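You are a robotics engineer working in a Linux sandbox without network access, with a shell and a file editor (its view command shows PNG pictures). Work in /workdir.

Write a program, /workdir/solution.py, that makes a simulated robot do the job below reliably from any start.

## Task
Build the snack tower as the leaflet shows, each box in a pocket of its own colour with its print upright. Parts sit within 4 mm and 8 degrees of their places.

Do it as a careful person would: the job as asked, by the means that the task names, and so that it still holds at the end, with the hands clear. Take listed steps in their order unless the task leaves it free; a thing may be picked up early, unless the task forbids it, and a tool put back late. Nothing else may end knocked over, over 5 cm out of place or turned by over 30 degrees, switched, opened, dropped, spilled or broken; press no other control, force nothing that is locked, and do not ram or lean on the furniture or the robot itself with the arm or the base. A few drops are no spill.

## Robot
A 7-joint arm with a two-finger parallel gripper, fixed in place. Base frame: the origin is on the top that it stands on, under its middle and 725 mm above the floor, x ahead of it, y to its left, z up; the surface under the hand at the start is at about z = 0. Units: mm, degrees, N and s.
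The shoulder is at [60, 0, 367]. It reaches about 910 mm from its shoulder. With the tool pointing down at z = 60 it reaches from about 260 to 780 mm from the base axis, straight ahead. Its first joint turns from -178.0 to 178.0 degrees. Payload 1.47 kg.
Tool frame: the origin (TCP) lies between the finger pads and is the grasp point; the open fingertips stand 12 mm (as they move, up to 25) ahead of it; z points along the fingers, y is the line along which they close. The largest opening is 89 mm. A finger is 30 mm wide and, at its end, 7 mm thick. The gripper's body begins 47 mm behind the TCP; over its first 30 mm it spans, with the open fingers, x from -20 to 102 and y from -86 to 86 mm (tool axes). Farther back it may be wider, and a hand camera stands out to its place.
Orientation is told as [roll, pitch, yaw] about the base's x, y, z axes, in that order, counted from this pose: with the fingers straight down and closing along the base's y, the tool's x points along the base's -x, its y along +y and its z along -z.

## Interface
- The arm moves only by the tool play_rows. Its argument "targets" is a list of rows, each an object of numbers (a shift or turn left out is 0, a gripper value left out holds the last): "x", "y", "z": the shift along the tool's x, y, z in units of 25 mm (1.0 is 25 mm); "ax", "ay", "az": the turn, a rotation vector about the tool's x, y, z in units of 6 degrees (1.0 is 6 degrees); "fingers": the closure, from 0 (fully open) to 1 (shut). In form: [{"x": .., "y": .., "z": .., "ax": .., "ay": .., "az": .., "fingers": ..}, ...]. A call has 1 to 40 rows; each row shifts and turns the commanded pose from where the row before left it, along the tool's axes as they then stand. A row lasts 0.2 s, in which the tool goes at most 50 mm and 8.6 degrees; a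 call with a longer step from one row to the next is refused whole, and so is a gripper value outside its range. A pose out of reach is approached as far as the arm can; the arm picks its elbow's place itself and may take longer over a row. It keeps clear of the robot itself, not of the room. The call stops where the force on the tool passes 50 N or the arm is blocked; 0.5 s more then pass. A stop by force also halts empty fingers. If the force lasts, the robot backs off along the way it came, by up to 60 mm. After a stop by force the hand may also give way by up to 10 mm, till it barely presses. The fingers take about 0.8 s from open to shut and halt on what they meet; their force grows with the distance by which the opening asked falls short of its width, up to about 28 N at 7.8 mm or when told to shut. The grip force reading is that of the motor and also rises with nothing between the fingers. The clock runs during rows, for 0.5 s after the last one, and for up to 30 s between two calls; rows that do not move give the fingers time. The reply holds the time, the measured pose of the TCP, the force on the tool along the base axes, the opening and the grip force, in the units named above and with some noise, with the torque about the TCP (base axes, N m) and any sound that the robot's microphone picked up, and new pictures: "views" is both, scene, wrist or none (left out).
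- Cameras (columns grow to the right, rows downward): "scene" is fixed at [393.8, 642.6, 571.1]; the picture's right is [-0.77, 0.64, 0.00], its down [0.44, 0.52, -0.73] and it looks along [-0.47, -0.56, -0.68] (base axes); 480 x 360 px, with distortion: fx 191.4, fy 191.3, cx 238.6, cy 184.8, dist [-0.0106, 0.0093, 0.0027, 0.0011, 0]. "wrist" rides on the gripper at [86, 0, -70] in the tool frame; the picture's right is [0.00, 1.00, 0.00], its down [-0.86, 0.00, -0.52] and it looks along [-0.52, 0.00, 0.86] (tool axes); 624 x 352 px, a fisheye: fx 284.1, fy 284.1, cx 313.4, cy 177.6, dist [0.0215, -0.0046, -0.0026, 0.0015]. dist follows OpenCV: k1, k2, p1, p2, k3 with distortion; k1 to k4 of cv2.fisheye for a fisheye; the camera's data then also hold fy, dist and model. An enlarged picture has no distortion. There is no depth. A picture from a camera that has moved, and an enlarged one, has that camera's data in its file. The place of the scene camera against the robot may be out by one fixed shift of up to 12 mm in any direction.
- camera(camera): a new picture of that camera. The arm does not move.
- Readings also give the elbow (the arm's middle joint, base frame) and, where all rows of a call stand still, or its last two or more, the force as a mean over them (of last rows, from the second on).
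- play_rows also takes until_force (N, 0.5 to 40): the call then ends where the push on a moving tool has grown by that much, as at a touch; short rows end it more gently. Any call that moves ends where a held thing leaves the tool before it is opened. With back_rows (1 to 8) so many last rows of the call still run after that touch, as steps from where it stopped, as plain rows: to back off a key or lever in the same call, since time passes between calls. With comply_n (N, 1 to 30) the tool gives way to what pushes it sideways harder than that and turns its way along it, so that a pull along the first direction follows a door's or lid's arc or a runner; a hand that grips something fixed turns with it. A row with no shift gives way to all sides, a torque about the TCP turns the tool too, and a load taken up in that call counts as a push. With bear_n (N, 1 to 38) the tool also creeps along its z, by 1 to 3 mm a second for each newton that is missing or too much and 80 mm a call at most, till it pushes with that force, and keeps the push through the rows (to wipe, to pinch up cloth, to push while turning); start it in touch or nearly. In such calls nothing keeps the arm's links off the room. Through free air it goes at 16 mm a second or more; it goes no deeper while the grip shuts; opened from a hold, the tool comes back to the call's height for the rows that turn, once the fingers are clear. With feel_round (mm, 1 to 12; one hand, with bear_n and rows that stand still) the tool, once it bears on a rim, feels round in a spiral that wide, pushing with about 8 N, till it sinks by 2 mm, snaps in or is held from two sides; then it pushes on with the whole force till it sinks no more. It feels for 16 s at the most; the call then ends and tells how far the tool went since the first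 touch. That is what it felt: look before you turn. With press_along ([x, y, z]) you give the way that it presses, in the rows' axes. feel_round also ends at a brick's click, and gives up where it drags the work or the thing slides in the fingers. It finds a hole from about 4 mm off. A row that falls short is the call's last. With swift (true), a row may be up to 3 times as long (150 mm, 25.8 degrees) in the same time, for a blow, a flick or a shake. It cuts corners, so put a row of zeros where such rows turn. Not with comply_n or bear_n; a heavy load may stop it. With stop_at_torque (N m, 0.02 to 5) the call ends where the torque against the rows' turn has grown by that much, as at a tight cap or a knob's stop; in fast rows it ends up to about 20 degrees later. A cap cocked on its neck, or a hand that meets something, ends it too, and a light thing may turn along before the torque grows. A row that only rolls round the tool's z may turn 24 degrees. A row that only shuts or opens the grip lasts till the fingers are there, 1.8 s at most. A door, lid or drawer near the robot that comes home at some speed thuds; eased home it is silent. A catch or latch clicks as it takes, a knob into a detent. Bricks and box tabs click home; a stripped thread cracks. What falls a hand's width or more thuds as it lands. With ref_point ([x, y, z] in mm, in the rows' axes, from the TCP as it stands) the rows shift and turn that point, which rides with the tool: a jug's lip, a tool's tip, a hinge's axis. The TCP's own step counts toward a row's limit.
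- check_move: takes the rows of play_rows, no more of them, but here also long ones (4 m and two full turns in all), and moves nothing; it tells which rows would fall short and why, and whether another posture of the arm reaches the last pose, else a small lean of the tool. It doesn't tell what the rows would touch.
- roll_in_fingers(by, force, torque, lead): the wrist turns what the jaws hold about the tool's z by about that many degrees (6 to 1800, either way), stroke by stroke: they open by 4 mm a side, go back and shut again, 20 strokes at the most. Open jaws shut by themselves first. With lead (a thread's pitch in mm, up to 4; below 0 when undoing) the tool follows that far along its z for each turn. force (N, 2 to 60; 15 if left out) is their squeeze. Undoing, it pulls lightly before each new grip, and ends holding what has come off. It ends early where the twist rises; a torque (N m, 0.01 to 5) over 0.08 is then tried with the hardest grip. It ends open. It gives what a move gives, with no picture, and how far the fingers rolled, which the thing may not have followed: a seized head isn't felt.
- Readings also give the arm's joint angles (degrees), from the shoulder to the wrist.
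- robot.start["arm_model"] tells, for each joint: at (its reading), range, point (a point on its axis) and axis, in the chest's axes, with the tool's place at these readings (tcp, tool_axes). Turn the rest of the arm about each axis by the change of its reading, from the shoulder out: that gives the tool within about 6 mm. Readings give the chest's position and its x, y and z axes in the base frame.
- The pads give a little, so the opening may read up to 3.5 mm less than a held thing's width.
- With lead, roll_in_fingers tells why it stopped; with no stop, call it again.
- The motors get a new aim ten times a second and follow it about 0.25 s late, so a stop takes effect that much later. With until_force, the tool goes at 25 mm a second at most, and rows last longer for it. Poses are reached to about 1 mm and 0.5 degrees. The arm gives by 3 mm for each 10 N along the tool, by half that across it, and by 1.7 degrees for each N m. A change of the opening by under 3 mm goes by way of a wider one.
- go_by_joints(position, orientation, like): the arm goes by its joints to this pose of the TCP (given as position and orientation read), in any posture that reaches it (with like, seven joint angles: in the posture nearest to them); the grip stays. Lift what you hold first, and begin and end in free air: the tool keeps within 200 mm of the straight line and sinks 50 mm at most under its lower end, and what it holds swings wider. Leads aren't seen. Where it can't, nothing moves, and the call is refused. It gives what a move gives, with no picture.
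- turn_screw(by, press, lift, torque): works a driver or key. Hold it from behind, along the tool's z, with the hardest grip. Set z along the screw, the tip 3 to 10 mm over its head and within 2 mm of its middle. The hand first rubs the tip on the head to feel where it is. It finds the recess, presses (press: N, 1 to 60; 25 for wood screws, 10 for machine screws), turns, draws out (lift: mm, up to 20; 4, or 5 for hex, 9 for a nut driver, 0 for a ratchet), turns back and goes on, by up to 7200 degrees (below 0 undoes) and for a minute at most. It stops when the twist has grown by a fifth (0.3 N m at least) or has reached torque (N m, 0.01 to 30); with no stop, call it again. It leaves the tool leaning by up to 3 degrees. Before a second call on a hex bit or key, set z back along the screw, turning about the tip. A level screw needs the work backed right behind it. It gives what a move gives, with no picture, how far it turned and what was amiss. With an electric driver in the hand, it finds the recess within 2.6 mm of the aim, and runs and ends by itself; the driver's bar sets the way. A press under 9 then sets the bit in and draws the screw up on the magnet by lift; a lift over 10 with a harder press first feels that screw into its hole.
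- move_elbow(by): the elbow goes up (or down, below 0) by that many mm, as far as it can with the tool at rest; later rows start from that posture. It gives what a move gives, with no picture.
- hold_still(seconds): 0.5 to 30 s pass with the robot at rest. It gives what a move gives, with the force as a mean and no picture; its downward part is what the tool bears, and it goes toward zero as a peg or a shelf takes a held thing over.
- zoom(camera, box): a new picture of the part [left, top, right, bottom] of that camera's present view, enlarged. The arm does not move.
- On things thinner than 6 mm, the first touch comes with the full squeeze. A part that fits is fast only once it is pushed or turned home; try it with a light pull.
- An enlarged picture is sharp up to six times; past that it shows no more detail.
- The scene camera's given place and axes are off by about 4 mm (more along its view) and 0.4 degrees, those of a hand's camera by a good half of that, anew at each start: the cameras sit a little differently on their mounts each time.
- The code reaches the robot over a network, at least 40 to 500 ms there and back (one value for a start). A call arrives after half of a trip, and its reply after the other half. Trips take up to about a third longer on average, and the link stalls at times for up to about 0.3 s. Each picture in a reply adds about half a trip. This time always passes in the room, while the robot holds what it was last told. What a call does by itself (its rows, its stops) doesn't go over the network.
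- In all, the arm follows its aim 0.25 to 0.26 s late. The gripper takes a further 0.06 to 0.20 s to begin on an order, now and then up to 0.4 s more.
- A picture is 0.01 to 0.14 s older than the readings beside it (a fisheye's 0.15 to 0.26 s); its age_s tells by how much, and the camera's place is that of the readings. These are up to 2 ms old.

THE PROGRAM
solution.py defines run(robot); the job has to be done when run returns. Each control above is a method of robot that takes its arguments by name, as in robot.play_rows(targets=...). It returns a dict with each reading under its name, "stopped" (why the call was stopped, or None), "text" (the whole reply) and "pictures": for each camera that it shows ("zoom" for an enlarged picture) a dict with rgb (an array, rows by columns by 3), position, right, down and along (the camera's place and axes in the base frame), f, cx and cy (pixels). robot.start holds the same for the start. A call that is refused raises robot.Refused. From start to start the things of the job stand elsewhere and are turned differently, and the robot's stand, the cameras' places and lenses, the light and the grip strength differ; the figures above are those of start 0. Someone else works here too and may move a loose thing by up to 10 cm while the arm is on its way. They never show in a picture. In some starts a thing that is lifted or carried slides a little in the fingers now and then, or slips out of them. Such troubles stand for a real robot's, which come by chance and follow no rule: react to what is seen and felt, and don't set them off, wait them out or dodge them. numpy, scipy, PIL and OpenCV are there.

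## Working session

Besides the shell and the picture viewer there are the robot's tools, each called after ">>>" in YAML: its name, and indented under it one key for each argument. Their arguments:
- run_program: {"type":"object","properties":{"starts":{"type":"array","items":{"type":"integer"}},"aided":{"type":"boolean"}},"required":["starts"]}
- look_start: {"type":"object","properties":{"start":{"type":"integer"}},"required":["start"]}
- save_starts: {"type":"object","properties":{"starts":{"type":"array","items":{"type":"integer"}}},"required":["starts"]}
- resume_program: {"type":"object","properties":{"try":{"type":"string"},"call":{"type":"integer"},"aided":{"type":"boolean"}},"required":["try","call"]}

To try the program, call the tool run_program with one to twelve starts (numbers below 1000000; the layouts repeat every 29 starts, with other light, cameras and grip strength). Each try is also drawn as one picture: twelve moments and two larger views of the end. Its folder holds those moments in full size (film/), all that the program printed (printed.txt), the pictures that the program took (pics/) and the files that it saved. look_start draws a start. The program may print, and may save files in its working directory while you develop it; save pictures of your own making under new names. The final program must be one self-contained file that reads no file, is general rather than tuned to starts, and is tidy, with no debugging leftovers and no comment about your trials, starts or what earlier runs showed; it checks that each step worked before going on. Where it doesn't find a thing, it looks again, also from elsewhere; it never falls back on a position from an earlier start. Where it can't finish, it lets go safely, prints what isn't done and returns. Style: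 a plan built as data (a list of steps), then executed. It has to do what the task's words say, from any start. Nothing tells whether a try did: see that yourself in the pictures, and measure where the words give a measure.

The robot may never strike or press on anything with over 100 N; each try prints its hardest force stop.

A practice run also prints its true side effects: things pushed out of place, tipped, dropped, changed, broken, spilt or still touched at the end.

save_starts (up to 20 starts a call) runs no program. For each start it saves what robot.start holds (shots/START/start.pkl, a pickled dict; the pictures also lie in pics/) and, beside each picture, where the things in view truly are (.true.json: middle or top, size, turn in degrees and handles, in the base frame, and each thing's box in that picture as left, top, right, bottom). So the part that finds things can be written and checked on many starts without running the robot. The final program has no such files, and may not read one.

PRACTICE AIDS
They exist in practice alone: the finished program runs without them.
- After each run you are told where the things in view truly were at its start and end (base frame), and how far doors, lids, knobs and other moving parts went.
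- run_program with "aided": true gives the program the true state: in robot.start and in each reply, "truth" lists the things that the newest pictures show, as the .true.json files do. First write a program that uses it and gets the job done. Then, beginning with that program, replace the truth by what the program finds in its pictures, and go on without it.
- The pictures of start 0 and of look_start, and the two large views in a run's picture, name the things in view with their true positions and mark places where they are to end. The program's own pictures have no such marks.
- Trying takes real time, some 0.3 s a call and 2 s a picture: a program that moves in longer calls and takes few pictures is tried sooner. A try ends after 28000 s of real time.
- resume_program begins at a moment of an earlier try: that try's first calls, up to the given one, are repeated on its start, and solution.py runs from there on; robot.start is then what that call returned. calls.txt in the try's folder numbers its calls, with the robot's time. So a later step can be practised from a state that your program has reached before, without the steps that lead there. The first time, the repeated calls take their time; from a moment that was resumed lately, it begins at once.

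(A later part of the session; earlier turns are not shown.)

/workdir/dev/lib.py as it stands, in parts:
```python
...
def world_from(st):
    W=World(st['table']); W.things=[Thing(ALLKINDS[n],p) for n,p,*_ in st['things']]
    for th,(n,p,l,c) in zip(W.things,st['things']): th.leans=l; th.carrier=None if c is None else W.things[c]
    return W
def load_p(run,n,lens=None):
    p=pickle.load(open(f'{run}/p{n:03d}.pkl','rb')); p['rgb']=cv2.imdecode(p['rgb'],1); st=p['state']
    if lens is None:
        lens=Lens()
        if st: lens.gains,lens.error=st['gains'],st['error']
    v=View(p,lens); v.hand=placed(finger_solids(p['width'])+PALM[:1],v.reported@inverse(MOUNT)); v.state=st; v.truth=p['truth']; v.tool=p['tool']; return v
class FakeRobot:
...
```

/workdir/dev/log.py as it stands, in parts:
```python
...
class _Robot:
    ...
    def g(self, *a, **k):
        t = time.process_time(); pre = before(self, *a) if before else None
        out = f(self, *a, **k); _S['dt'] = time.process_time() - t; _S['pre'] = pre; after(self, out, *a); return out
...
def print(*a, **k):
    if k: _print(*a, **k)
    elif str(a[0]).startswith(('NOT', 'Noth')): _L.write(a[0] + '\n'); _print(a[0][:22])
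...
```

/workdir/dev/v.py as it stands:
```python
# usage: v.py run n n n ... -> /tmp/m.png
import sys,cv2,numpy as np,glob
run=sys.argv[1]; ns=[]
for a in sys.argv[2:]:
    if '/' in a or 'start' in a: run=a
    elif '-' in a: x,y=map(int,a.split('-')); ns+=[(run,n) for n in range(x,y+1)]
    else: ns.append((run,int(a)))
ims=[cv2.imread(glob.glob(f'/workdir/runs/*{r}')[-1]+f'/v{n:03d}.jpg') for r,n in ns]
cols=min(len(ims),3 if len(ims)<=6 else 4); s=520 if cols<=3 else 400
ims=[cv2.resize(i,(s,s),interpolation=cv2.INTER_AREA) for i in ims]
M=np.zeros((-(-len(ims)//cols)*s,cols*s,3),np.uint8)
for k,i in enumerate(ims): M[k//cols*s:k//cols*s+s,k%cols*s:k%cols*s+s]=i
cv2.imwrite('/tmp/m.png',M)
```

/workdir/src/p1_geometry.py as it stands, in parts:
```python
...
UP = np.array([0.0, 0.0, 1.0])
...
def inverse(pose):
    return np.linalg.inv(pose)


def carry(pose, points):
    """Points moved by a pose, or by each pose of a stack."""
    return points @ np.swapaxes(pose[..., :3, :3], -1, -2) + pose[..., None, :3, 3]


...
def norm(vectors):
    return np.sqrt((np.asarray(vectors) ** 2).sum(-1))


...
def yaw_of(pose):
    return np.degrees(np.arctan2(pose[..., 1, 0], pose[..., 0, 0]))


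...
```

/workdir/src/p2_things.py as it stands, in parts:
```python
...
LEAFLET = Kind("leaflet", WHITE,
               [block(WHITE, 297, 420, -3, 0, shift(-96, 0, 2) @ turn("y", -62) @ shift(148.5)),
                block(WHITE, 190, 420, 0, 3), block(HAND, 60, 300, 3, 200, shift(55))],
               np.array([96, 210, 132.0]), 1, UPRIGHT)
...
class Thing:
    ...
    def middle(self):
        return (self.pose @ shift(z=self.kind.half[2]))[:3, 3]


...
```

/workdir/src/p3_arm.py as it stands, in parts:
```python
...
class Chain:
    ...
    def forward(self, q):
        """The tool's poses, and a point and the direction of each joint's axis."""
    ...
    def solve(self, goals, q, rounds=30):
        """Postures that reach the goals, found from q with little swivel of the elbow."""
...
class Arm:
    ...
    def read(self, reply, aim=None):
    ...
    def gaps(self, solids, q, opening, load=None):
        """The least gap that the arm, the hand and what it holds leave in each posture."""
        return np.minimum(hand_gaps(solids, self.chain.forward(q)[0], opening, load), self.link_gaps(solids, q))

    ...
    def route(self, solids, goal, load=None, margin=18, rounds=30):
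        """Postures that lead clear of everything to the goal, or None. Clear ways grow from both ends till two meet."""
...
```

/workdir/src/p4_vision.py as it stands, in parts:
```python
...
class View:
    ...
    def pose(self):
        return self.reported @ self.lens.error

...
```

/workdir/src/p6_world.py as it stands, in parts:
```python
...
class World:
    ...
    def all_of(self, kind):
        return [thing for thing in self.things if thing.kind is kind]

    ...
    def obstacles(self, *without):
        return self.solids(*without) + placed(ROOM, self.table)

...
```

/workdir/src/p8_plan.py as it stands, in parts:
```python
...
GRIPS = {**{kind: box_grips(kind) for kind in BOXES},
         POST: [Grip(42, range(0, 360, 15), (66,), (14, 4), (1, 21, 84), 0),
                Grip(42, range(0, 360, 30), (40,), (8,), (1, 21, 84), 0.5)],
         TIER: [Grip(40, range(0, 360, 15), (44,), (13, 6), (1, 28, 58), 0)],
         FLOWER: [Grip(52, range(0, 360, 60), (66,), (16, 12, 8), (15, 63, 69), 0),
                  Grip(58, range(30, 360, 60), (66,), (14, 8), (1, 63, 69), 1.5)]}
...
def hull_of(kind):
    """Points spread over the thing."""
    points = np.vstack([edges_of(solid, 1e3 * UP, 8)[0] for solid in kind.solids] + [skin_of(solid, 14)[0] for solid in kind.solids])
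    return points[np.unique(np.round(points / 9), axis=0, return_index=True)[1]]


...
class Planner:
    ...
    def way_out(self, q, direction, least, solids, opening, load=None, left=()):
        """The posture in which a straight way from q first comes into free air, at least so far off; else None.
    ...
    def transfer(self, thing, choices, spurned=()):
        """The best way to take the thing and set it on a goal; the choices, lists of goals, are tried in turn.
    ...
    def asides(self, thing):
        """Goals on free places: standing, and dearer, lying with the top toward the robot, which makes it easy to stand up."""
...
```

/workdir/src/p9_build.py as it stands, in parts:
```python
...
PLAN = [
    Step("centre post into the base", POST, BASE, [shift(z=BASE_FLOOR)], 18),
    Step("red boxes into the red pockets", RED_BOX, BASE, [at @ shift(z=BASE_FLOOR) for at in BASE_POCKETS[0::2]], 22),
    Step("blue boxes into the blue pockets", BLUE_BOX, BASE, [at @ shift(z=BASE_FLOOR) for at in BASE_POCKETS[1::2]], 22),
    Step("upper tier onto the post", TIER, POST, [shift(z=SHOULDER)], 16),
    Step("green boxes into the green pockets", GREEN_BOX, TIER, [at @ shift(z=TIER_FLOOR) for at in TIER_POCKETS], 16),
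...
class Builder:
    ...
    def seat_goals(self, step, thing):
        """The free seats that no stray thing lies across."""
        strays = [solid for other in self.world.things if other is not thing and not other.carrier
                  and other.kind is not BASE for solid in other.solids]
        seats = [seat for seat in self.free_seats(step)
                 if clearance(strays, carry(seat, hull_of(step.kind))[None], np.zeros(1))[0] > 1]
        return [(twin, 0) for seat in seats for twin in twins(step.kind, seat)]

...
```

```bash
cd /workdir; cat src/p4_vision.py src/p5_find.py
```

```text
# ---------------------------------------------------------------- pictures

MOUNT = shift(86, 0, -70) @ turn("z", 90) @ turn("x", -31.15)     # the hand's camera in the tool's frame

# colour: its hue, how far a hue may differ, and its least saturation
HUES = {TAN: (38, 22, 0.25), RED: (1, 14, 0.38), BLUE: (221, 19, 0.33), GREEN: (150, 34, 0.28),
        PINK: (333, 21, 0.22), PURPLE: (266, 22, 0.25)}
GRAZING = 0.33      # a box's face that is seen more slantwise than this cosine may be lost in glare
TABLE_TINT = np.array([0.95, 1.0, 1.03])


def likeness(rgb, colour):
    """How much each pixel looks like the colour, from 0 to 1; for white, its pale brightness on a log scale."""
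    if colour == WHITE:
        return 1.2 * np.log(rgb.min(-1) + 6)
    if colour not in HUES:
        return np.zeros(rgb.shape[:-1], np.float32)
    hsv = cv2.cvtColor(rgb, cv2.COLOR_RGB2HSV)
    hue, spread, least = HUES[colour]
    off = np.abs((hsv[..., 0] - hue + 180) % 360 - 180)
    saturation = hsv[..., 1] * hsv[..., 2] / (hsv[..., 2] + 6)
    return np.clip((spread - off) / 10 + 0.5, 0, 1) * np.clip((saturation - least) / 0.2 + 0.5, 0, 1)


class Lens:
    """What is learnt about a camera: its white balance, and how it sits differently from what it reports."""

    def __init__(self):
        self.gains, self.error = np.ones(3, np.float32), np.eye(4)


class View:
    """One undistorted picture, with the hand as it stood."""

    def __init__(self, picture, lens, hand=()):
        self.raw, self.lens, self.hand = np.ascontiguousarray(picture["rgb"]), lens, list(hand)
        self.f, self.centre = picture["f"], np.array([picture["cx"], picture["cy"]])
        self.size = np.array(self.raw.shape[1::-1])
        self.reported = shift(*picture["position"])
        self.reported[:3, :3] = Rotation.from_matrix(np.c_[picture["right"], picture["down"], picture["along"]]).as_matrix()

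    @property
    def pose(self):
        return self.reported @ self.lens.error

    @property
    def eye(self):
        return self.pose[:3, 3]

    @property
    def rgb(self):
        return self.raw * self.lens.gains

    def project(self, points):
        """Pixels and depths of points."""
        local = (points - self.eye) @ self.pose[:3, :3]
        depth = local[..., 2]
        return self.centre + self.f * local[..., :2] / np.maximum(depth, 1e-3)[..., None], depth

    def rays(self, pixels):
        return unit(np.c_[(pixels - self.centre) / self.f, np.ones(len(pixels))] @ self.pose[:3, :3].T)

    def shows(self, pixels, border=2):
        return ((pixels >= border) & (pixels <= self.size - 1 - border)).all(-1)

    def colours(self, pixels):
        """Colours at a two-dimensional array of pixels."""
        where = pixels.astype(np.float32)
        return cv2.remap(self.raw, where[..., 0], where[..., 1], cv2.INTER_LINEAR,
                         borderMode=cv2.BORDER_REPLICATE) * self.lens.gains


# ---------------------------------------------------------------- fitting a thing's edges to pictures

# Points on a thing (in its frame) where a picture should show an edge, with the edge's normal in
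# the picture and the colours before and behind it.
Contour = namedtuple("Contour", "points normals before behind")


def contour_of(thing, view, others, pitch):
    own = thing.solids
    points, tangents = (np.vstack(part) for part in zip(*(edges_of(solid, view.eye, pitch) for solid in own)))
    pixels, depth = view.project(points)
    along = view.project(points + 0.1 * tangents)[0] - pixels
    keep = view.shows(pixels, 4) & (depth > 20) & (norm(along) * depth > 0.025 * view.f)
    points, tangents, pixels, depth = points[keep], tangents[keep], pixels[keep], depth[keep]
    normals = unit(along[keep][:, ::-1] * (1, -1))
    aside = normals * np.maximum(1.5, 0.7 * view.f / depth)[:, None]
    solids = own + others + view.hand
    reach, index = cast(solids, view.eye, view.rays(np.vstack([pixels, pixels - aside, pixels + aside])))
    reach, index = reach.reshape(3, -1), index.reshape(3, -1)[1:]
    before, behind = np.array([solid.colour for solid in solids] + [DARK])[index]
    mine = (index >= 0) & (index < len(own))
    covered = ((reach[1:] < norm(points - view.eye) + np.where(np.array([before, behind]) == HAND, 3, -4)) & ~mine).any(0)
    keep = (reach[0] > norm(points - view.eye) - 0.7) & mine.any(0) & ~covered
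    shows = (before != behind) | ((before == WHITE) & (index[0] != index[1]) & mine.all(0))
    before, behind = np.where(mine[0], before, DARK), np.where(mine[1], behind, DARK)
    local = carry(inverse(thing.pose), points)
    if thing.kind in BOXES:
        outward, toward = local - (0, 0, thing.kind.half[2]), unit(view.eye - points) @ thing.pose[:3, :3]
        facing_eye = np.sign(outward) * toward * (np.abs(outward) > thing.kind.half - 0.01)
        shows &= ~((facing_eye > 0) & (facing_eye < GRAZING)).any(1)
        across = unit(np.cross(tangents @ thing.pose[:3, :3], toward))
        across *= np.sign((across * outward).sum(1, keepdims=True))
        local -= ROUNDING * (np.abs(across).sum(1, keepdims=True) - 1) * across
    keep &= shows
    return Contour(local[keep], normals[keep], before[keep], behind[keep])


def edge_offsets(view, contour, pixels, scale, reach):
    """How far along each normal the picture shows its edge (in pixels), and how plainly."""
    stride = max(1.0, scale / 4, reach / 24)
    count = int(reach / stride) + 6
    offsets = np.arange(-count, count + 1) * stride
    sideways = contour.normals[:, None, ::-1] * (1, -1) * stride
    strips = pixels[:, None] + offsets[:, None] * contour.normals[:, None]
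    rgb = sum(view.colours(strips + k * sideways) for k in (-1, 0, 1)) / 3
    contrast = np.zeros(rgb.shape[:2])
    plain = contour.before == contour.behind
    for colour in set(contour.before) | set(contour.behind):
        sign = np.where(contour.behind == colour, 1, -1) * ((contour.before == colour) | (contour.behind == colour))
        if colour != DARK:
            contrast[sign != 0] += sign[sign != 0, None] * likeness(rgb[sign != 0], colour)
    response = 3.3 * ndimage.gaussian_filter1d(contrast, 1.3, axis=1, order=1)
    response[plain] = 2 * np.abs(response[plain])
    any_edge = norm(ndimage.gaussian_filter1d(np.log(rgb + 6), 1.3, axis=1, order=1))
    response = np.maximum(response, 0.28 * np.tanh(6 * any_edge))
    nearness = np.exp(-0.5 * (offsets / (reach + stride)) ** 2) * (np.abs(offsets) <= reach + stride)
    rows, best = np.arange(len(pixels)), (np.minimum(response, 0.8 + 0.1 * response) * nearness).argmax(1)
    best = np.clip(best, 3, 2 * count - 3)
    slope = norm(ndimage.gaussian_filter1d(rgb, 0.9, axis=1, order=1))
    around = best[:, None] + np.arange(-2, 3)
    weights = slope[rows[:, None], around] ** 4 + 1e-9
    return (offsets[around] * weights).sum(1) / weights.sum(1), response[rows, best]


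def edge_terms(thing, view, contour, reach):
    """Misses in mm, their weights, and their derivatives by the thing's motion, its outline's swelling and the camera's motion."""
    points = carry(thing.pose, contour.points)
    pixels, depth = view.project(points)
    scale = view.f / depth
    offsets, response = edge_offsets(view, contour, pixels, scale.mean(), max(reach * scale.mean(), 2.0))
    slant = (contour.normals * (pixels - view.centre)).sum(1) / view.f
    pull = np.c_[contour.normals, -slant] @ view.pose[:3, :3].T
    by_thing = np.c_[pull, np.cross(points - thing.middle, pull)]
    by_camera = -np.c_[pull @ view.pose[:3, :3], np.cross(points - view.eye, pull) @ view.pose[:3, :3]]
    outward = (contour.before != DARK).astype(float) - (contour.behind != DARK)
    return offsets / scale, np.clip(response / 0.2 - 0.5, 0, 1), np.hypot(0.25, 0.5 / scale), np.c_[by_thing, outward, by_camera]


def trust(mm, degrees, frame=np.eye(4)):
    """How firmly a pose is known, from its spreads along and about the frame's axes."""
    axes = np.kron(np.eye(2), frame[:3, :3])
    return axes @ np.diag(np.r_[np.broadcast_to(mm, 3), np.radians(np.broadcast_to(degrees, 3))] ** -2.0) @ axes.T


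RESTING = trust((20, 20, 0.05), (0.05, 0.05, 30))
FREE = trust(8, 10)
SWELLING = 0.3      # an outline may look about this much too wide or too narrow all round


def fit(thing, views, others, prior=RESTING, reach=6.0, lens=None, pitch=None):
    """Moves the thing till its edges match the views; returns the share of them that do, and how many were tried.

    With a lens, that camera's mounting error is estimated as well.
    """
    pitch = pitch or float(np.clip(thing.kind.half.max() / 14, 2, 8))
    first_pose, first_middle = thing.pose, thing.middle
    others = [solid for solid in others if solid.colour != DARK or solid.half[2] < 100]
    firm = block_diag(prior, SWELLING ** -2, *[trust((2.2, 2.2, 5), 0.3)] * bool(lens))
    contours, share, count = [], 0.0, 0
    for stage, span in enumerate([reach, reach, reach / 2, reach / 3, min(reach / 3, 1.2), min(reach / 3, 1.0)]):
        if stage in (0, 2, 4):
            contours = [(view, contour_of(thing, view, others, pitch)) for view in views]
        terms = [edge_terms(thing, view, contour, span) for view, contour in contours if len(contour.points) > 3]
        if not terms:
            return 0.0, 0
        miss, plain, spread, jac = (np.concatenate(part) for part in zip(*terms))
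        drift = np.r_[thing.middle - first_middle, rotvec_of(thing.pose @ inverse(first_pose)), 0]
        if lens:
            drift = np.r_[drift, lens.error[:3, 3], rotvec_of(lens.error)]
        jac, step, sunk = jac[:, :len(firm)], np.zeros(len(firm)), -lowest(thing.solids)
        for width in (0.7, 0.45, 0.3, 0.3):
            left = miss - jac @ step
            weights = plain * 0.3 / spread ** 2 / (1 + (left / (width * span + spread)) ** 2) ** 2
            stiffness, pull = jac.T @ (jac * weights[:, None]) + firm, jac.T @ (weights * miss) - firm @ drift
            step = np.linalg.solve(stiffness, pull)
            if step[2] < sunk:     # the table holds it up
                stiffness[2, 2] += 100
                pull[2] += 100 * sunk
                step = np.linalg.solve(stiffness, pull)
        thing.pose = twist(step[3:6], thing.middle + step[:3]) @ shift(*-thing.middle) @ thing.pose
        if lens:
            lens.error = lens.error @ twist(step[10:], step[7:10])
        share, count = float((plain * (np.abs(miss - jac @ step) < 0.4 + 1.5 * spread)).mean()), len(miss)
    return share, count


# ---------------------------------------------------------------- finding things in pictures


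class Grid:
    """Square cells over a level rectangle; arrays over it are indexed by x, then y."""

    def __init__(self, frame, half, cell):
        self.cell = cell
        self.shape = tuple(2 * int(h / cell) + 1 for h in half)
        self.frame = frame @ shift(*(-cell * (n // 2) for n in self.shape))

    def points(self, indices, z=0.0):
        indices = np.atleast_2d(indices)
        return carry(self.frame, np.c_[indices * self.cell, np.full(len(indices), z)])

    def indices(self, points):
        return carry(inverse(self.frame), points)[..., :2] / self.cell

    def warp(self, view, image, z=0.0):
        """The image laid on the level at height z; zero where the view doesn't reach."""
        local = inverse(view.pose) @ self.frame @ shift(z=z)
        plane = np.c_[local[:3, 1] * self.cell, local[:3, 0] * self.cell, local[:3, 3]]
        lens = np.array([[view.f, 0, view.centre[0]], [0, view.f, view.centre[1]], [0, 0, 1]])
        laid = cv2.warpPerspective(image, lens @ plane, self.shape[::-1], flags=cv2.INTER_LINEAR | cv2.WARP_INVERSE_MAP)
        rows, columns = np.ogrid[:self.shape[0], :self.shape[1]]
        laid[plane[2, 0] * columns + plane[2, 1] * rows + plane[2, 2] < 20] = 0
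        return laid


def backdrop(view, solids, coarse=4):
    """Per pixel, how far the view's rays go before they meet the hand, the robot or a solid, and its colour."""
    solids = solids + view.hand + [solid._replace(colour=HAND) for solid in STAND + COLUMN]
    columns, rows = (np.arange(n // coarse) * coarse + (coarse - 1) / 2 for n in view.size)
    reach, index = cast(solids, view.eye, view.rays(lattice(rows, columns)[:, ::-1]))
    colours = np.array([solid.colour for solid in solids] + [HAND], np.uint8)[index]
    return (cv2.resize(image.reshape(len(rows), -1), tuple(view.size), interpolation=cv2.INTER_NEAREST)
            for image in (np.minimum(reach, 1e5).astype(np.float32), colours))


def grown(mask, pixels):
    return cv2.dilate(mask.astype(np.uint8), np.ones((2 * pixels + 1,) * 2)) > 0


def find_table(views):
    """The table's frame: the dark rectangle in the views, with its x away from the robot."""
    grid = Grid(shift(300), (1300, 1300), 10)
    total, count = np.zeros((2,) + grid.shape, np.float32)
    for view in views:
        free = (~grown(next(backdrop(view, [])) < 1e4, 5)).astype(np.float32)
        total += grid.warp(view, free * np.log(view.rgb[..., :2].mean(-1) + 5))
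        count += grid.warp(view, free)
    seen, shade = count > 0.5, total / np.maximum(count, 0.5)
    limit = cv2.threshold((40 * shade[seen]).astype(np.uint8), 0, 1, cv2.THRESH_OTSU)[0] / 40
    darkness = (np.clip((limit - shade) / 0.2, -1, 1) * seen).astype(np.float32)
    middle, best = (grid.shape[0] // 2,) * 2, (-np.inf, None)
    for yaw in np.arange(0, 180, 1.0):
        turned = cv2.warpAffine(darkness, cv2.getRotationMatrix2D(middle, -yaw, 1), grid.shape)
        score = ndimage.uniform_filter(turned, (2 * TABLE_HALF / grid.cell).astype(int) | 1, mode="constant")
        index = np.unravel_index(score.argmax(), score.shape)
        if score[index] > best[0]:
            best = score[index], shift(300) @ turn("z", yaw) @ shift(*(np.array(index) - middle) * grid.cell)
    frame = best[1]
    return frame if frame[:3, 0] @ frame[:3, 3] > 0 else frame @ turn("z", 180)


def paleness(view, plain, size):
    """How much each pixel looks whiter than the plain ground round it, for a thing of this size in pixels."""
    rgb = view.rgb
    shade = 40 * np.log(rgb.min(-1) + 6)
    usual = np.median(shade[plain]) if plain.any() else 255
    ground = np.where(plain, shade, usual)[::8, ::8].clip(0, 255).astype(np.uint8)
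    ground = cv2.resize(cv2.medianBlur(ground, int(np.clip(size / 3, 5, 151)) | 1), tuple(view.size))
    grey = (rgb.min(-1) + 6) / (rgb.max(-1) + 6)
    return np.clip((shade - ground - 10) / 8 + 0.5, 0, 1) * np.clip((grey - 0.68) / 0.1 + 0.5, 0, 1)


def white_balance(views, table):
    """The gains that give the table its true tint."""
    top = [block(DARK, *1.8 * TABLE_HALF, -30, 0, table)]
    pixels = np.vstack([view.raw[list(backdrop(view, top))[1] == DARK][::20] for view in views]) + 1.0
    return (TABLE_TINT / np.median(pixels / pixels[:, 1:2], 0)).astype(np.float32)


def votes_for(view, kind, colour, behind):
    """Per pixel, above zero where this colour shows and the known things don't account for it, below where it doesn't show."""
    plain = ~grown((behind != DARK) & (behind != TAN), 3)
    size = 2 * kind.half.max() * view.f / max(view.eye[2], 150)
    if colour == WHITE:
        return np.minimum(1.6 * paleness(view, plain, size) - 0.6, plain).astype(np.float32)
    votes = 1.6 * likeness(view.rgb, colour) - 0.6
    if kind in BOXES:
        votes = np.maximum(votes, 0.6 * paleness(view, plain, size) - 0.6)
    return np.minimum(votes, ~grown((behind == colour) | (behind == HAND) | (behind == WHITE), 3)).astype(np.float32)


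class Search:
    """Looks for one kind of thing by the colours in some views, among solids that are known."""

    def __init__(self, kind, views, known):
        self.kind, self.views, self.known = kind, views, known
        telling = [solid for solid in kind.solids if solid.colour == kind.colour or solid.colour not in (TAN, WHITE, HAND)]
        self.palette = sorted({solid.colour for solid in telling})
        self.size = kind.half.max()
        skins = [skin_of(solid, max(7, self.size / 6)) for solid in telling]
        self.points, self.faces = (np.vstack(part).astype(np.float32) for part in zip(*skins))
        self.colours = np.concatenate([np.full(len(points), self.palette.index(solid.colour))
                                       for solid, (points, _) in zip(telling, skins)])
        self.least_area = 0.1 * norm(self.faces).sum()
        self.depths, self.votes = [], []
        for view in views:
            depth, behind = backdrop(view, known)
            self.depths.append(cv2.erode(depth, np.ones((5, 5))))
            self.votes.append(np.array([votes_for(view, kind, colour, behind) for colour in self.palette]))

    def score(self, poses):
        """For each pose, the area (mm2) that the views agree with less what they don't, and the two added up."""
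        agreed, seen = np.zeros((2, len(poses)))
        for view, depth, votes in zip(self.views, self.depths, self.votes):
            pixel, ahead = view.project(poses[0, :3, 3])
            if ahead < 0 or not view.shows(pixel, -3 * self.size * view.f / ahead):
                continue
            local = (inverse(view.pose) @ poses).astype(np.float32)
            points = carry(local, self.points)
            far = norm(points)
            area = np.maximum(-(points * (self.faces @ local[:, :3, :3].transpose(0, 2, 1))).sum(-1), 0) / far
            pixels = view.centre + 0.5 + view.f * points[..., :2] / np.maximum(points[..., 2:], 1)
            columns, rows = np.moveaxis(np.clip(pixels, 0, view.size - 1).astype(int), -1, 0)
            area *= view.shows(pixels, 0) & (far < depth[rows, columns] + 10)
            area *= votes[self.colours, rows, columns]
            agreed += area.sum(1)
            seen += np.abs(area).sum(1)
        return agreed, seen

    def volume(self, grid, heights):
        """The views' mean vote for each colour, height and cell; votes against count for little."""
        total, count = np.zeros((len(self.palette), len(heights)) + grid.shape, np.float32), np.zeros((len(heights),) + grid.shape)
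        flat = grid.points(lattice(*map(np.arange, grid.shape)))[:, :2].reshape(grid.shape + (2,))
        for view, depth, votes in zip(self.views, self.depths, self.votes):
            aside = norm(flat - view.eye[:2])
            for level, z in enumerate(heights):
                open_to_view = grid.warp(view, depth, z) > np.hypot(aside, view.eye[2] - z) - 14
                count[level] += open_to_view
                for colour, image in enumerate(votes):
                    laid = grid.warp(view, image, z) * open_to_view
                    total[colour, level] += np.maximum(laid, 0.25 * laid)
        return (total / (count + 0.7)).astype(np.float32)

    def guesses(self, frame, half, heights, count):
        """For each of the most likely places within the rectangle, the best pose there for each way of resting."""
        grid = Grid(frame, half, max(4, self.size / 16))
        pitch = 2 * grid.cell
        levels = np.arange(0, min(2 * self.kind.half[2], 110) + max(heights) + pitch, pitch) + pitch / 2
        volume, span = self.volume(grid, levels), int(1.5 * self.size / grid.cell) + 2
        maps, poses = [], []
        for height, rest in product(heights, self.kind.rests):
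            period = 360 / self.kind.fold if rest is self.kind.rests[0] else 360
            yaws = np.arange(-30, 31, 10) if self.kind is LEAFLET else np.arange(0, period, 10)
            turned = [shift(z=height) @ turn("z", yaw) @ resting(self.kind, rest) for yaw in yaws]
            scores = np.zeros((len(turned),) + grid.shape, np.float32)
            for pose, score in zip(turned, scores):
                points = carry(pose, self.points)
                cells = np.round(points[:, :2] / grid.cell).astype(int) + span
                kernel = np.zeros((len(self.palette), len(levels) + 1, 2 * span + 1, 2 * span + 1), np.float32)
                np.add.at(kernel, (self.colours, np.minimum(points[:, 2] // pitch, len(levels)).astype(int), *cells.T), norm(self.faces))
                for index in np.argwhere(kernel[:, :-1].any((2, 3))):
                    score += cv2.filter2D(volume[tuple(index)], -1, kernel[tuple(index)], borderType=cv2.BORDER_CONSTANT)
            maps.append(scores.max(0))
            poses.append((np.array(turned), scores.argmax(0)))
        maps, cells = np.array(maps), lattice(*map(np.arange, grid.shape)).reshape(grid.shape + (2,))
        for _ in range(count):
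            peak = np.unravel_index(maps.max(0).argmax(), grid.shape)
            near = norm(cells - peak) * grid.cell < 0.7 * self.size
            found = []
            for score, (turned, best) in zip(maps, poses):
                cell = np.unravel_index(np.where(near, score, -np.inf).argmax(), grid.shape)
                found.append(grid.frame @ shift(*np.array(cell) * grid.cell) @ turned[best[cell]])
            yield found
            maps[:, near] = -np.inf

    def climb(self, pose, spreads):
        """A pose near this one that scores best; spreads are along (mm) and about (degrees) the room's axes."""
        random, centre = np.random.default_rng(0), shift(z=self.kind.half[2])
        middle = pose @ centre
        spreads = np.r_[spreads[:3], np.radians(spreads[3:])]
        for shrink in 0.75 ** np.arange(7):
            moves = random.normal(0, shrink, (80, 6)) * spreads
            poses = np.tile(middle, (len(moves), 1, 1))
            poses[:, :3, :3] = Rotation.from_rotvec(moves[:, 3:]).as_matrix() @ middle[:3, :3]
            poses[:, :3, 3] += moves[:, :3]
            move = moves[np.argsort(-self.score(poses @ inverse(centre))[0])[:8]].mean(0)
            middle = twist(move[3:], middle[:3, 3] + move[:3]) @ shift(*-middle[:3, 3]) @ middle
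        return middle @ inverse(centre)

    def judge(self, pose, prior):
        """Fits the edges from this pose on and tells how well the result suits the views."""
        thing = Thing(self.kind, pose)
        share, count = fit(thing, self.views, self.known, prior, reach=max(5, self.size / 14))
        agreed, seen = self.score(thing.pose[None])
        return Sighting(thing, share * count / (count + 8), agreed[0], agreed[0] / (seen[0] + 1))

    def convinces(self, sighting):
        return sighting.share > 0.35 and sighting.purity > 0.2 and sighting.area > self.least_area


# share: of the edges that match; area and purity: what the colours say, in all and per area seen.
Sighting = namedtuple("Sighting", "thing share area purity")


def resting(kind, rest):
    """The thing's pose when it lies in this way on z = 0, with its middle over the origin."""
    pose = rest @ shift(z=-kind.half[2])
    return shift(z=-lowest(placed(kind.solids, pose))) @ pose
```

```bash
cd /workdir; grep -a 'track upper\|PLAN\|FEEL' runs/012_start7/log.txt | sed -n '/PLAN upper/,/809s/p' | cut -c1-140 | head -24; grep -a -B3 -A6 'T.*flower' runs/012_start[16]/log.txt | cut -d: -f2- | sed 's/^runs.012_start..log.txt-//' | cut -c1-140; python3 dev/v.py 012_start7 85 89 90 94 012_start14 75 76 012_start1 92 93 012_start6 98 99 012_start3 60 61
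```

```text
[507s v61] PLAN upper [768.0, -283.0, 37.0]t0 cost 1.3 w40 lean 30/30 to [475.0, 22.0, 96.0] t0 0.3s
[513s v62]   track upper [769.0, -283.0, 37.0]t0 True [0.93, 306.0] moved [0.3, 0.0]  ERR[-0.4, 0.5, 0.0] tilt0.0/0 yaw0.0
[547s v65]   track upper [476.0, 22.0, 126.0]t0 True [0.94, 297.0] moved [1.5, 0.2]  ERR[-0.0, -0.0, 0.7] tilt0.1/0 yaw-0.2
[552s v66] PLAN green [464.0, -363.0, 28.0]t0 cost 0.7 w18 lean 0/0 to [512.0, 57.0, 104.0] t0 0.4s
[575s v68]   track upper [475.0, 22.0, 125.0]t0 True [0.96, 341.0] moved [0.4, 0.4]  ERR[-0.7, -0.1, 0.1] tilt0.1/0 yaw-0.1
[579s v69]   track upper [475.0, 22.0, 125.0]t0 True [0.95, 323.0] moved [0.1, 0.1]  ERR[-0.7, 0.1, 0.1] tilt0.0/0 yaw-0.1
[588s v70]   track upper [475.0, 22.0, 125.0]t0 True [0.95, 346.0] moved [0.6, 0.5]  ERR[-0.3, 0.9, 0.1] tilt0.1/0 yaw-0.4
[591s v71] PLAN green [672.0, -434.0, 28.0]t0 cost 1.5 w18 lean 15/15 to [510.0, -15.0, 104.0] t0 0.3s
[620s v73]   track upper [475.0, 22.0, 125.0]t0 True [0.92, 285.0] moved [0.1, 0.2]  ERR[0.0, 1.0, 0.2] tilt0.0/0 yaw-0.4
[624s v74]   track upper [475.0, 22.0, 125.0]t0 True [0.94, 263.0] moved [0.1, 0.1]  ERR[-0.0, 1.3, 0.2] tilt0.0/0 yaw-0.4
[636s v75]   track upper [475.0, 23.0, 125.0]t0 True [0.94, 267.0] moved [0.6, 1.2]  ERR[-0.3, 0.5, 0.2] tilt0.0/0 yaw0.4
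[639s v76] PLAN green [614.0, -439.0, 28.0]t0 cost 1.2 w18 lean 15/15 to [440.0, 60.0, 104.0] t0 0.2s
[660s v78]   track upper [475.0, 22.0, 125.0]t0 True [0.95, 268.0] moved [0.2, 0.1]  ERR[-0.0, 0.0, 0.2] tilt0.0/0 yaw0.5
[663s v79]   track upper [475.0, 22.0, 125.0]t0 True [0.95, 261.0] moved [0.1, 0.4]  ERR[0.1, 0.0, 0.2] tilt0.0/0 yaw0.6
[675s v80]   track upper [475.0, 22.0, 125.0]t0 True [0.89, 271.0] moved [0.2, 0.7]  ERR[-0.1, -0.3, 0.2] tilt0.0/0 yaw-0.4
[685s v82] PLAN green [678.0, -14.0, 9.0]t90 cost 18.3 w56 lean 0/0 to [433.0, -363.0, 9.0] t90 0.5s
[728s v87] PLAN green [429.0, -335.0, 9.0]t90 cost 6.8 w36 lean 15/75 to [437.0, -13.0, 104.0] t0 0.4s
[751s v89]   track upper [472.0, 20.0, 125.0]t0 True [0.74, 132.0] moved [3.6, 4.1]  ERR[-3.0, -2.5, 0.1] tilt0.0/0 yaw-4.5
[754s v90]   track upper [474.0, 21.0, 125.0]t0 True [0.97, 103.0] moved [2.3, 0.6]  ERR[-1.3, -0.8, 0.1] tilt0.1/0 yaw-5.1
[779s v90]   FEEL [1.1, -6.6, -3.7] clock: 778.7 position: [414.1, -34.2, 166.3] orientation: [3.3, -75.0, 36.4] force: [-1.2, 0.5, 6.5] mea
[780s v91]   track upper [475.0, 22.0, 125.0]t0 True [0.92, 107.0] moved [1.5, 0.3]  ERR[-1.0, -0.4, 0.0] tilt0.1/0 yaw-7.4
[782s v92]   track upper [476.0, 23.0, 125.0]t0 True [0.89, 109.0] moved [1.6, 0.0]  ERR[0.3, 0.6, 0.0] tilt0.1/0 yaw-7.4
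[806s v92]   FEEL [-2.0, -3.1, -2.9] clock: 806.2 position: [413.6, -28.4, 167.4] orientation: [-0.4, -74.7, 40.0] force: [0.9, -2.0, 9.1] m
[807s v93]   track upper [476.0, 22.0, 125.0]t0 True [0.93, 108.0] moved [0.4, 0.0]  ERR[-0.8, 0.2, 0.0] tilt0.1/0 yaw-6.5
[851s v92]   track upper [275.0, -349.0, 125.0]t0 True [0.9, 200.0] moved [0.9, 0.9]  ERR[1.3, -0.3, 0.1] tilt0.2/0 yaw0.7
[851s v92]   track green [266.0, -299.0, 132.0]t1 True [1.0, 26.0] moved [0.7, 0.8]  ERR[0.6, -0.4, -0.1] tilt0.9/0 yaw0.5
[857s v93] forget flower[114.0, -555.0, 35.0]t0
[857s v93] TROUBLE the flower topper isn't where it was
[869s v96]   track tower [274.0, -349.0, 19.0]t0 True [0.71, 429.0] moved [0.5, 0.1]  ERR[-0.1, -1.4, 0.2] tilt0.1/0 yaw0.3
[869s v96] discover flower topper flower[87.0, -554.0, 15.0]t70 [0.69, 3845.72, 0.71] 1.5s
[877s v97]   track flower[88.0, -553.0, 15.0]t70 True [0.74, 161.0] moved [0.1, 0.1]  ERR[-0.4, -1.1, 0.7] tilt70.0/70 yaw-29.9
[880s v98]   track flower[87.0, -553.0, 15.0]t70 True [0.89, 145.0] moved [0.2, 0.1]  ERR[-0.8, -1.2, 0.7] tilt70.0/70 yaw-29.8
[880s v98] PLAN flower[87.0, -553.0, 15.0]t70 cost 3.1 w58 lean 40/30 to [275.0, -350.0, 132.0] t0 0.1s
[885s v99]   track flower[88.0, -553.0, 15.0]t70 True [0.79, 163.0] moved [1.0, 0.3]  ERR[0.1, -0.7, 0.7] tilt70.0/70 yaw29.8
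--
[841s v98] PLAN flower[501.0, -145.0, 43.0]t0 cost 0.4 w52 lean 15/15 to [425.0, 65.0, 132.0] t0 0.2s
[848s v99]   track flower[501.0, -145.0, 43.0]t0 False [0.03, 143.0] moved [0.0, 0.0]  ERR[-79.0, -3.7, 21.0] tilt0.0/70 yaw1.0
[848s v99] forget flower[501.0, -145.0, 43.0]t0
[848s v99] TROUBLE the flower topper isn't where it was
[861s v102]   track tower [423.0, 65.0, 19.0]t0 True [0.76, 380.0] moved [0.7, 0.1]  ERR[-0.6, -0.2, 0.2] tilt0.1/0 yaw0.2
[861s v102] discover flower topper flower[580.0, -140.0, 23.0]t70 [0.66, 3926.44, 0.72] 1.6s
[870s v103]   track flower[580.0, -141.0, 23.0]t70 True [0.8, 160.0] moved [0.1, 0.0]  ERR[-0.3, -0.3, 0.7] tilt70.0/70 yaw0.6
[874s v104]   track flower[580.0, -141.0, 23.0]t70 True [0.81, 116.0] moved [0.3, 0.1]  ERR[0.3, 0.3, 0.7] tilt70.0/70 yaw-28.8
[874s v104] PLAN flower[580.0, -141.0, 23.0]t70 cost 4.1 w58 lean 25/45 to [424.0, 66.0, 132.0] t0 0.1s
[883s v105]   track flower[580.0, -141.0, 23.0]t70 True [0.83, 156.0] moved [0.8, 0.1]  ERR[-0.2, -0.3, 0.7] tilt70.0/70 yaw-28.7
```

View /tmp/m.png

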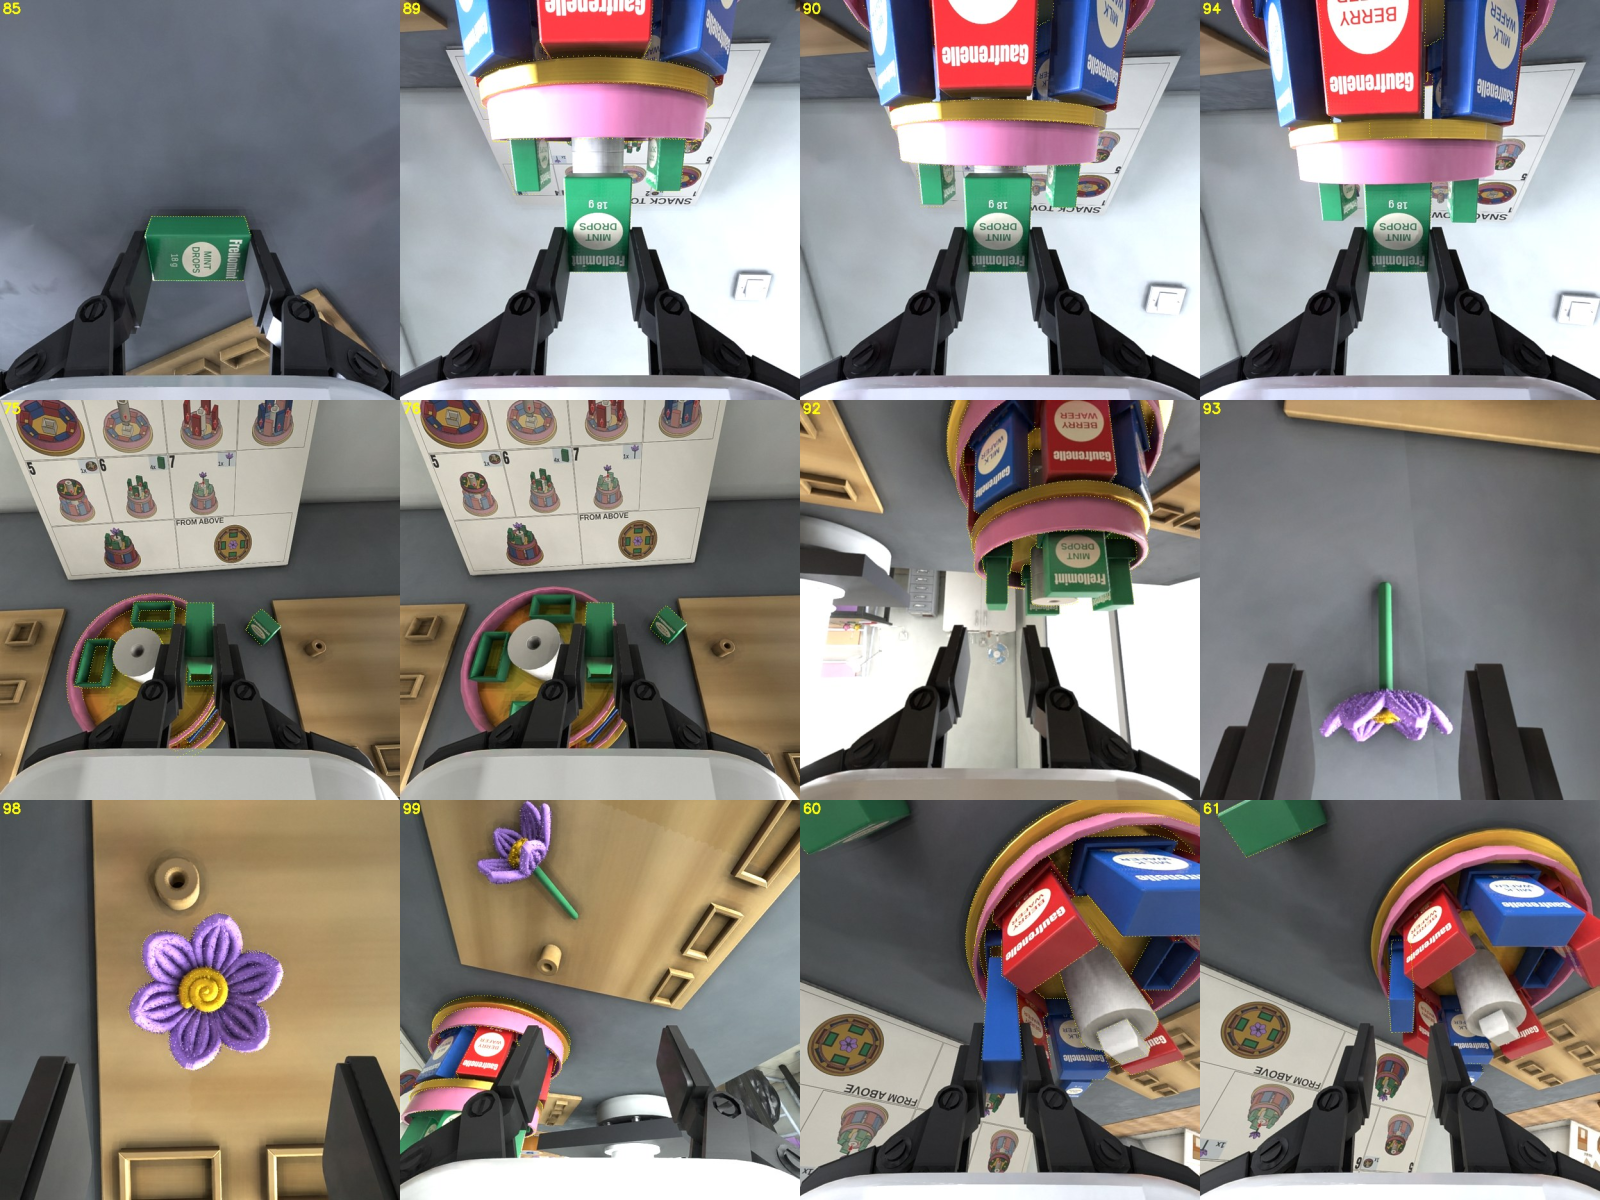

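```bash
cd /workdir; cat > /tmp/r5.py <<'E'
exec(open('/workdir/dev/lib.py').read())
run='/workdir/runs/012_start5'; v=load_p(run,65); B=Builder(FakeRobot(5)); B.world=W=world_from(v.state); B.planner=P=Planner(B.arm,W)
th=min([t for t in W.things if t.kind in GRIPS],key=lambda t:norm(t.middle[:2]-(455,-324)))
step=PLAN[2]; m=P.transfer(th,[B.seat_goals(step,th)]+P.asides(th)); print(m.cost,m.goal[:3,3])
L=W.all_of(LEAFLET)[0]; print('leaflet',L.pose[:3,3],yaw_of(L.pose),'table',W.table[:3,3],yaw_of(W.table))
A=B.arm; g=th.pose@m.grasp; q,_=A.chain.solve(g[None],m.to_take[None]); hold=inverse(m.grasp); load=carry(hold,hull_of(th.kind)); S=W.obstacles(th)
up=P.way_out(q[0],UP,30,S,40,load); A.q=up; A.opening=40
R=A.route(S,m.to_set,load); prev=up; print(np.degrees(up))
for r in R:
    path=prev+np.linspace(0,1,9)[:,None]*(r-prev); print('seg',np.degrees(r))
    for p,gp in zip(A.chain.forward(path)[0],A.gaps(S,path,40,load)): print('  ',p[:3,3].round(),p[:3,2].round(2),round(gp))
    prev=r
E
OMP_NUM_THREADS=1 python3 /tmp/r5.py; sed -n '/^\[\(1[7-9]\|4[1-9]\|5[01]\)[0-9]s/p' runs/012_start19/log.txt | grep -av 'track\|print' | cut -c1-150 | head -20; grep -a -B4 'TROUBLE' runs/012_start8/log.txt | cut -c1-150; grep -a -B4 'TROUBLE the green mint box was t' runs/012_start14/log.txt | cut -c1-150;  grep -a -B14 'TROUBLE' runs/012_start16/log.txt | cut -c1-150
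```

```text
17.37076382600431 [588.07  85.88   9.  ]
leaflet [ 599.06 -266.01    0.1 ] -0.8745047625285437 table [ 300. -290.    0.] 0.0
[-57.33  23.21  16.75 129.64  -2.19  14.25 -21.68]
seg [ -9.27   5.5   16.76 136.49  -4.04  48.79  37.76]
   [ 467. -328.  132.] [ 0.24 -0.08 -0.97] 21
   [ 485. -276.  136.] [ 0.2  -0.04 -0.98] 30
   [ 497. -223.  141.] [ 0.15 -0.   -0.99] 28
   [ 501. -172.  145.] [ 0.1   0.02 -0.99] 20
   [ 500. -122.  151.] [ 0.04  0.03 -1.  ] 19
   [492. -75. 156.] [-0.02  0.03 -1.  ] 23
   [479. -31. 163.] [-0.08  0.02 -1.  ] 33
   [461.   9. 169.] [-0.13 -0.01 -0.99] 40
   [439.  45. 176.] [-0.18 -0.05 -0.98] 40
seg [  8.81  38.11  -0.06 109.38 -12.85  45.2  152.35]
   [439.  45. 176.] [-0.18 -0.05 -0.98] 40
   [456.  48. 167.] [-0.18 -0.05 -0.98] 40
   [472.  50. 156.] [-0.18 -0.05 -0.98] 40
   [487.  52. 143.] [-0.18 -0.06 -0.98] 40
   [502.  52. 129.] [-0.18 -0.08 -0.98] 40
   [516.  52. 114.] [-0.19 -0.1  -0.98] 40
   [529.  51.  97.] [-0.18 -0.12 -0.97] 40
   [541.  50.  80.] [-0.18 -0.15 -0.97] 40
   [552.  48.  62.] [-0.18 -0.19 -0.97] 29
[172s v19]   lower short 0.1 off [-0.4, 0.1] F [-0.1, -1.5, 0.3]
[184s v21] PLAN red wa[-185.0, 266.0, 40.0]t0 cost 3.9 w18 lean 30/30 to [427.0, 282.0, 12.0] t0 0.2s
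[188s v21] TROUBLE no clear way
[196s v22] PLAN red wa[386.0, 116.0, 40.0]t0 cost 0.5 w18 lean 0/0 to [362.0, 212.0, 12.0] t0 0.3s
[411s v41]   lower short -1.5 off [-0.3, -0.2] F [-0.5, -0.6, 0.9]
[425s v43] PLAN red wa[-185.0, 265.0, 40.0]t0 cost 3.9 w18 lean 30/30 to [357.0, 348.0, 12.0] t0 0.2s
[430s v43] TROUBLE no clear way
[435s v44] PLAN red wa[-185.0, 265.0, 40.0]t0 cost 4.4 w18 lean 30/30 to [357.0, 348.0, 12.0] t0 0.2s
[460s v44]   REFUSED go_by_joints it found no way there; nothing moved
[468s v44] TROUBLE the arm fell short
[473s v45] PLAN red wa[-184.0, 266.0, 40.0]t0 cost 4.6 w18 lean 30/30 to [357.0, 348.0, 12.0] t0 0.2s
[478s v45] TROUBLE no clear way
[482s v46] PLAN red wa[-184.0, 266.0, 40.0]t0 cost 4.8 w18 lean 30/30 to [357.0, 348.0, 12.0] t0 0.2s
[511s v46]   REFUSED go_by_joints it found no way there; nothing moved
[516s v46] TROUBLE the arm fell short
[258s v37]   print 0.349
[258s v37] PLAN red wa[484.0, -49.0, 20.0]t90 cost 9.8 w18 lean 15/75 to [526.0, 7.0, 0.0] t0 1.8s
[266s v38]   track red wa[486.0, -49.0, 20.0]t90 True [1.0, 96.0] moved [1.1, 0.1]  ERR[1.5, -0.6, -0.0] tilt90.0/90 yaw41.4
[273s v38] forget red wa[486.0, -49.0, 20.0]t90
[273s v38] TROUBLE the red wafer box was touched too early
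[519s v67]   print 0.279
[519s v67] PLAN green [854.0, -163.0, 28.0]t0 cost 9.9 w18 lean 60/60 to [549.0, -186.0, 104.0] t0 1.8s
[531s v68]   track green [855.0, -163.0, 28.0]t0 True [1.0, 52.0] moved [1.0, 0.2]  ERR[0.7, 1.5, -0.0] tilt0.0/0 yaw-0.4
[538s v68] forget green [855.0, -163.0, 28.0]t0
[538s v68] TROUBLE the green mint box was touched too early
[328s v42]   hold [0.95, 15.0] d [-0.2, 0.0, -0.3] [0.1, 0.0, -0.2] w 39.2  ERR[-3.6, -2.3, 0.2] tilt0.1/1 yaw0.9
[328s v42]   track tower [456.0, -11.0, 19.0]t0 True [0.9, 42.0] moved [0.4, 0.1]  ERR[-0.7, 0.0, 0.2] tilt0.1/0 yaw-0.2
[335s v42]   lower short 22.3 off [0.7, 0.9] F [-1.0, -0.5, 0.5]
[335s v42]   STOP play_rows stopped in row 5: it sank and bears again, or is held from two sides; the commanded pose is now the measured o [0.1, -0.4,
[349s v42]   FEEL [-3.3, -4.8, -15.6] clock: 348.8 position: [422.8, -46.0, 97.3] orientation: [0.2, -43.3, -135.6] force: [0.1, -0.4, 1.6] mean force
[350s v42]   lower short 6.5 off [-2.5, -3.8] F [-0.1, -0.2, 1.8]
[352s v43]   hold [1.0, 13.0] d [0.1, -0.0, 0.2] [-0.1, -0.0, 0.1] w 39.2  ERR[-3.0, -0.9, 0.3] tilt1.3/1 yaw0.6
[352s v43]   track tower [457.0, -12.0, 19.0]t0 True [0.94, 36.0] moved [1.2, 0.7]  ERR[0.6, 0.9, 0.2] tilt0.1/0 yaw0.5
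[354s v44]   hold [0.0, 0.0] d [-0.9, -0.0, -1.2] [0.1, 0.2, -0.2] w 39.2  ERR[-2.4, -1.1, 1.2] tilt0.3/1 yaw0.6
[354s v44]   track tower [456.0, -12.0, 19.0]t0 True [0.97, 40.0] moved [0.3, 0.1]  ERR[0.3, 0.8, 0.2] tilt0.1/0 yaw0.4
[361s v44]   lower short 22.2 off [-0.1, -1.2] F [-1.1, 0.0, 1.9]
[361s v44]   STOP play_rows stopped in row 5: it sank and bears again, or is held from two sides; the commanded pose is now the measured o [-1.2, -0.2
[365s v44]   FEEL [-1.4, 0.2, -14.2] clock: 364.8 position: [424.1, -44.7, 97.3] orientation: [0.5, -44.3, -136.7] force: [-1.2, -0.2, 1.0] mean force
[366s v44]   lower short 7.9 off [-1.2, -1.5] F [-1.0, -1.5, 2.6]
[368s v44] TROUBLE the red wafer box doesn't go in
```

```bash
cd /workdir; grep -a 'PLAN\|lower\|FEEL' runs/012_start16/log.txt | sed -n '/^\[2[5-9][0-9]s/p' | cut -c1-150; python3 dev/v.py 012_start8 37 38 012_start14 67 68 012_start16 39 40 42 44; grep -a ' 2[67][0-9]\.' runs/012_start8/calls.txt | tr '\n' ';'; grep -a ' 53[0-9]\.' runs/012_start14/calls.txt | tr '\n' ';'; ls runs/012_start5 runs/012_start5/film | grep -v '^[pv][0-9]' | tr '\n' ' '
```

```text
[268s v35]   lower short 0.8 off [0.4, 0.4] F [0.2, -0.5, -0.1]
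[277s v37] PLAN red wa[388.0, 394.0, 9.0]t90 cost 6.4 w40 lean 45/45 to [407.0, -58.0, 12.0] t0 0.2s
147 262.2 s play_rows;148 264.8 s go_by_joints;149 266.5 s go_by_joints;150 267.1 s zoom;151 268.0 s play_rows;152 268.8 s play_rows;153 269.5 s play_rows;154 272.2 s play_rows;155 273.2 s play_rows;156 274.8 s play_rows;157 276.3 s go_by_joints;158 276.9 s zoom;322 530.6 s go_by_joints;323 531.2 s zoom;324 532.1 s play_rows;325 532.9 s play_rows;326 533.7 s play_rows;327 536.6 s play_rows;328 537.8 s play_rows;329 539.2 s play_rows;runs/012_start5: calls.txt end.pkl film film.png log.txt pics printed.txt solution.py  runs/012_start5/film: 00_0s.png 01_28s.png 02_56s.png 03_117s.png 04_149s.png 05_187s.png 06_249s.png 07_310s.png 08_399s.png 09_493s.png 10_620s.png 11_731s.png 
```

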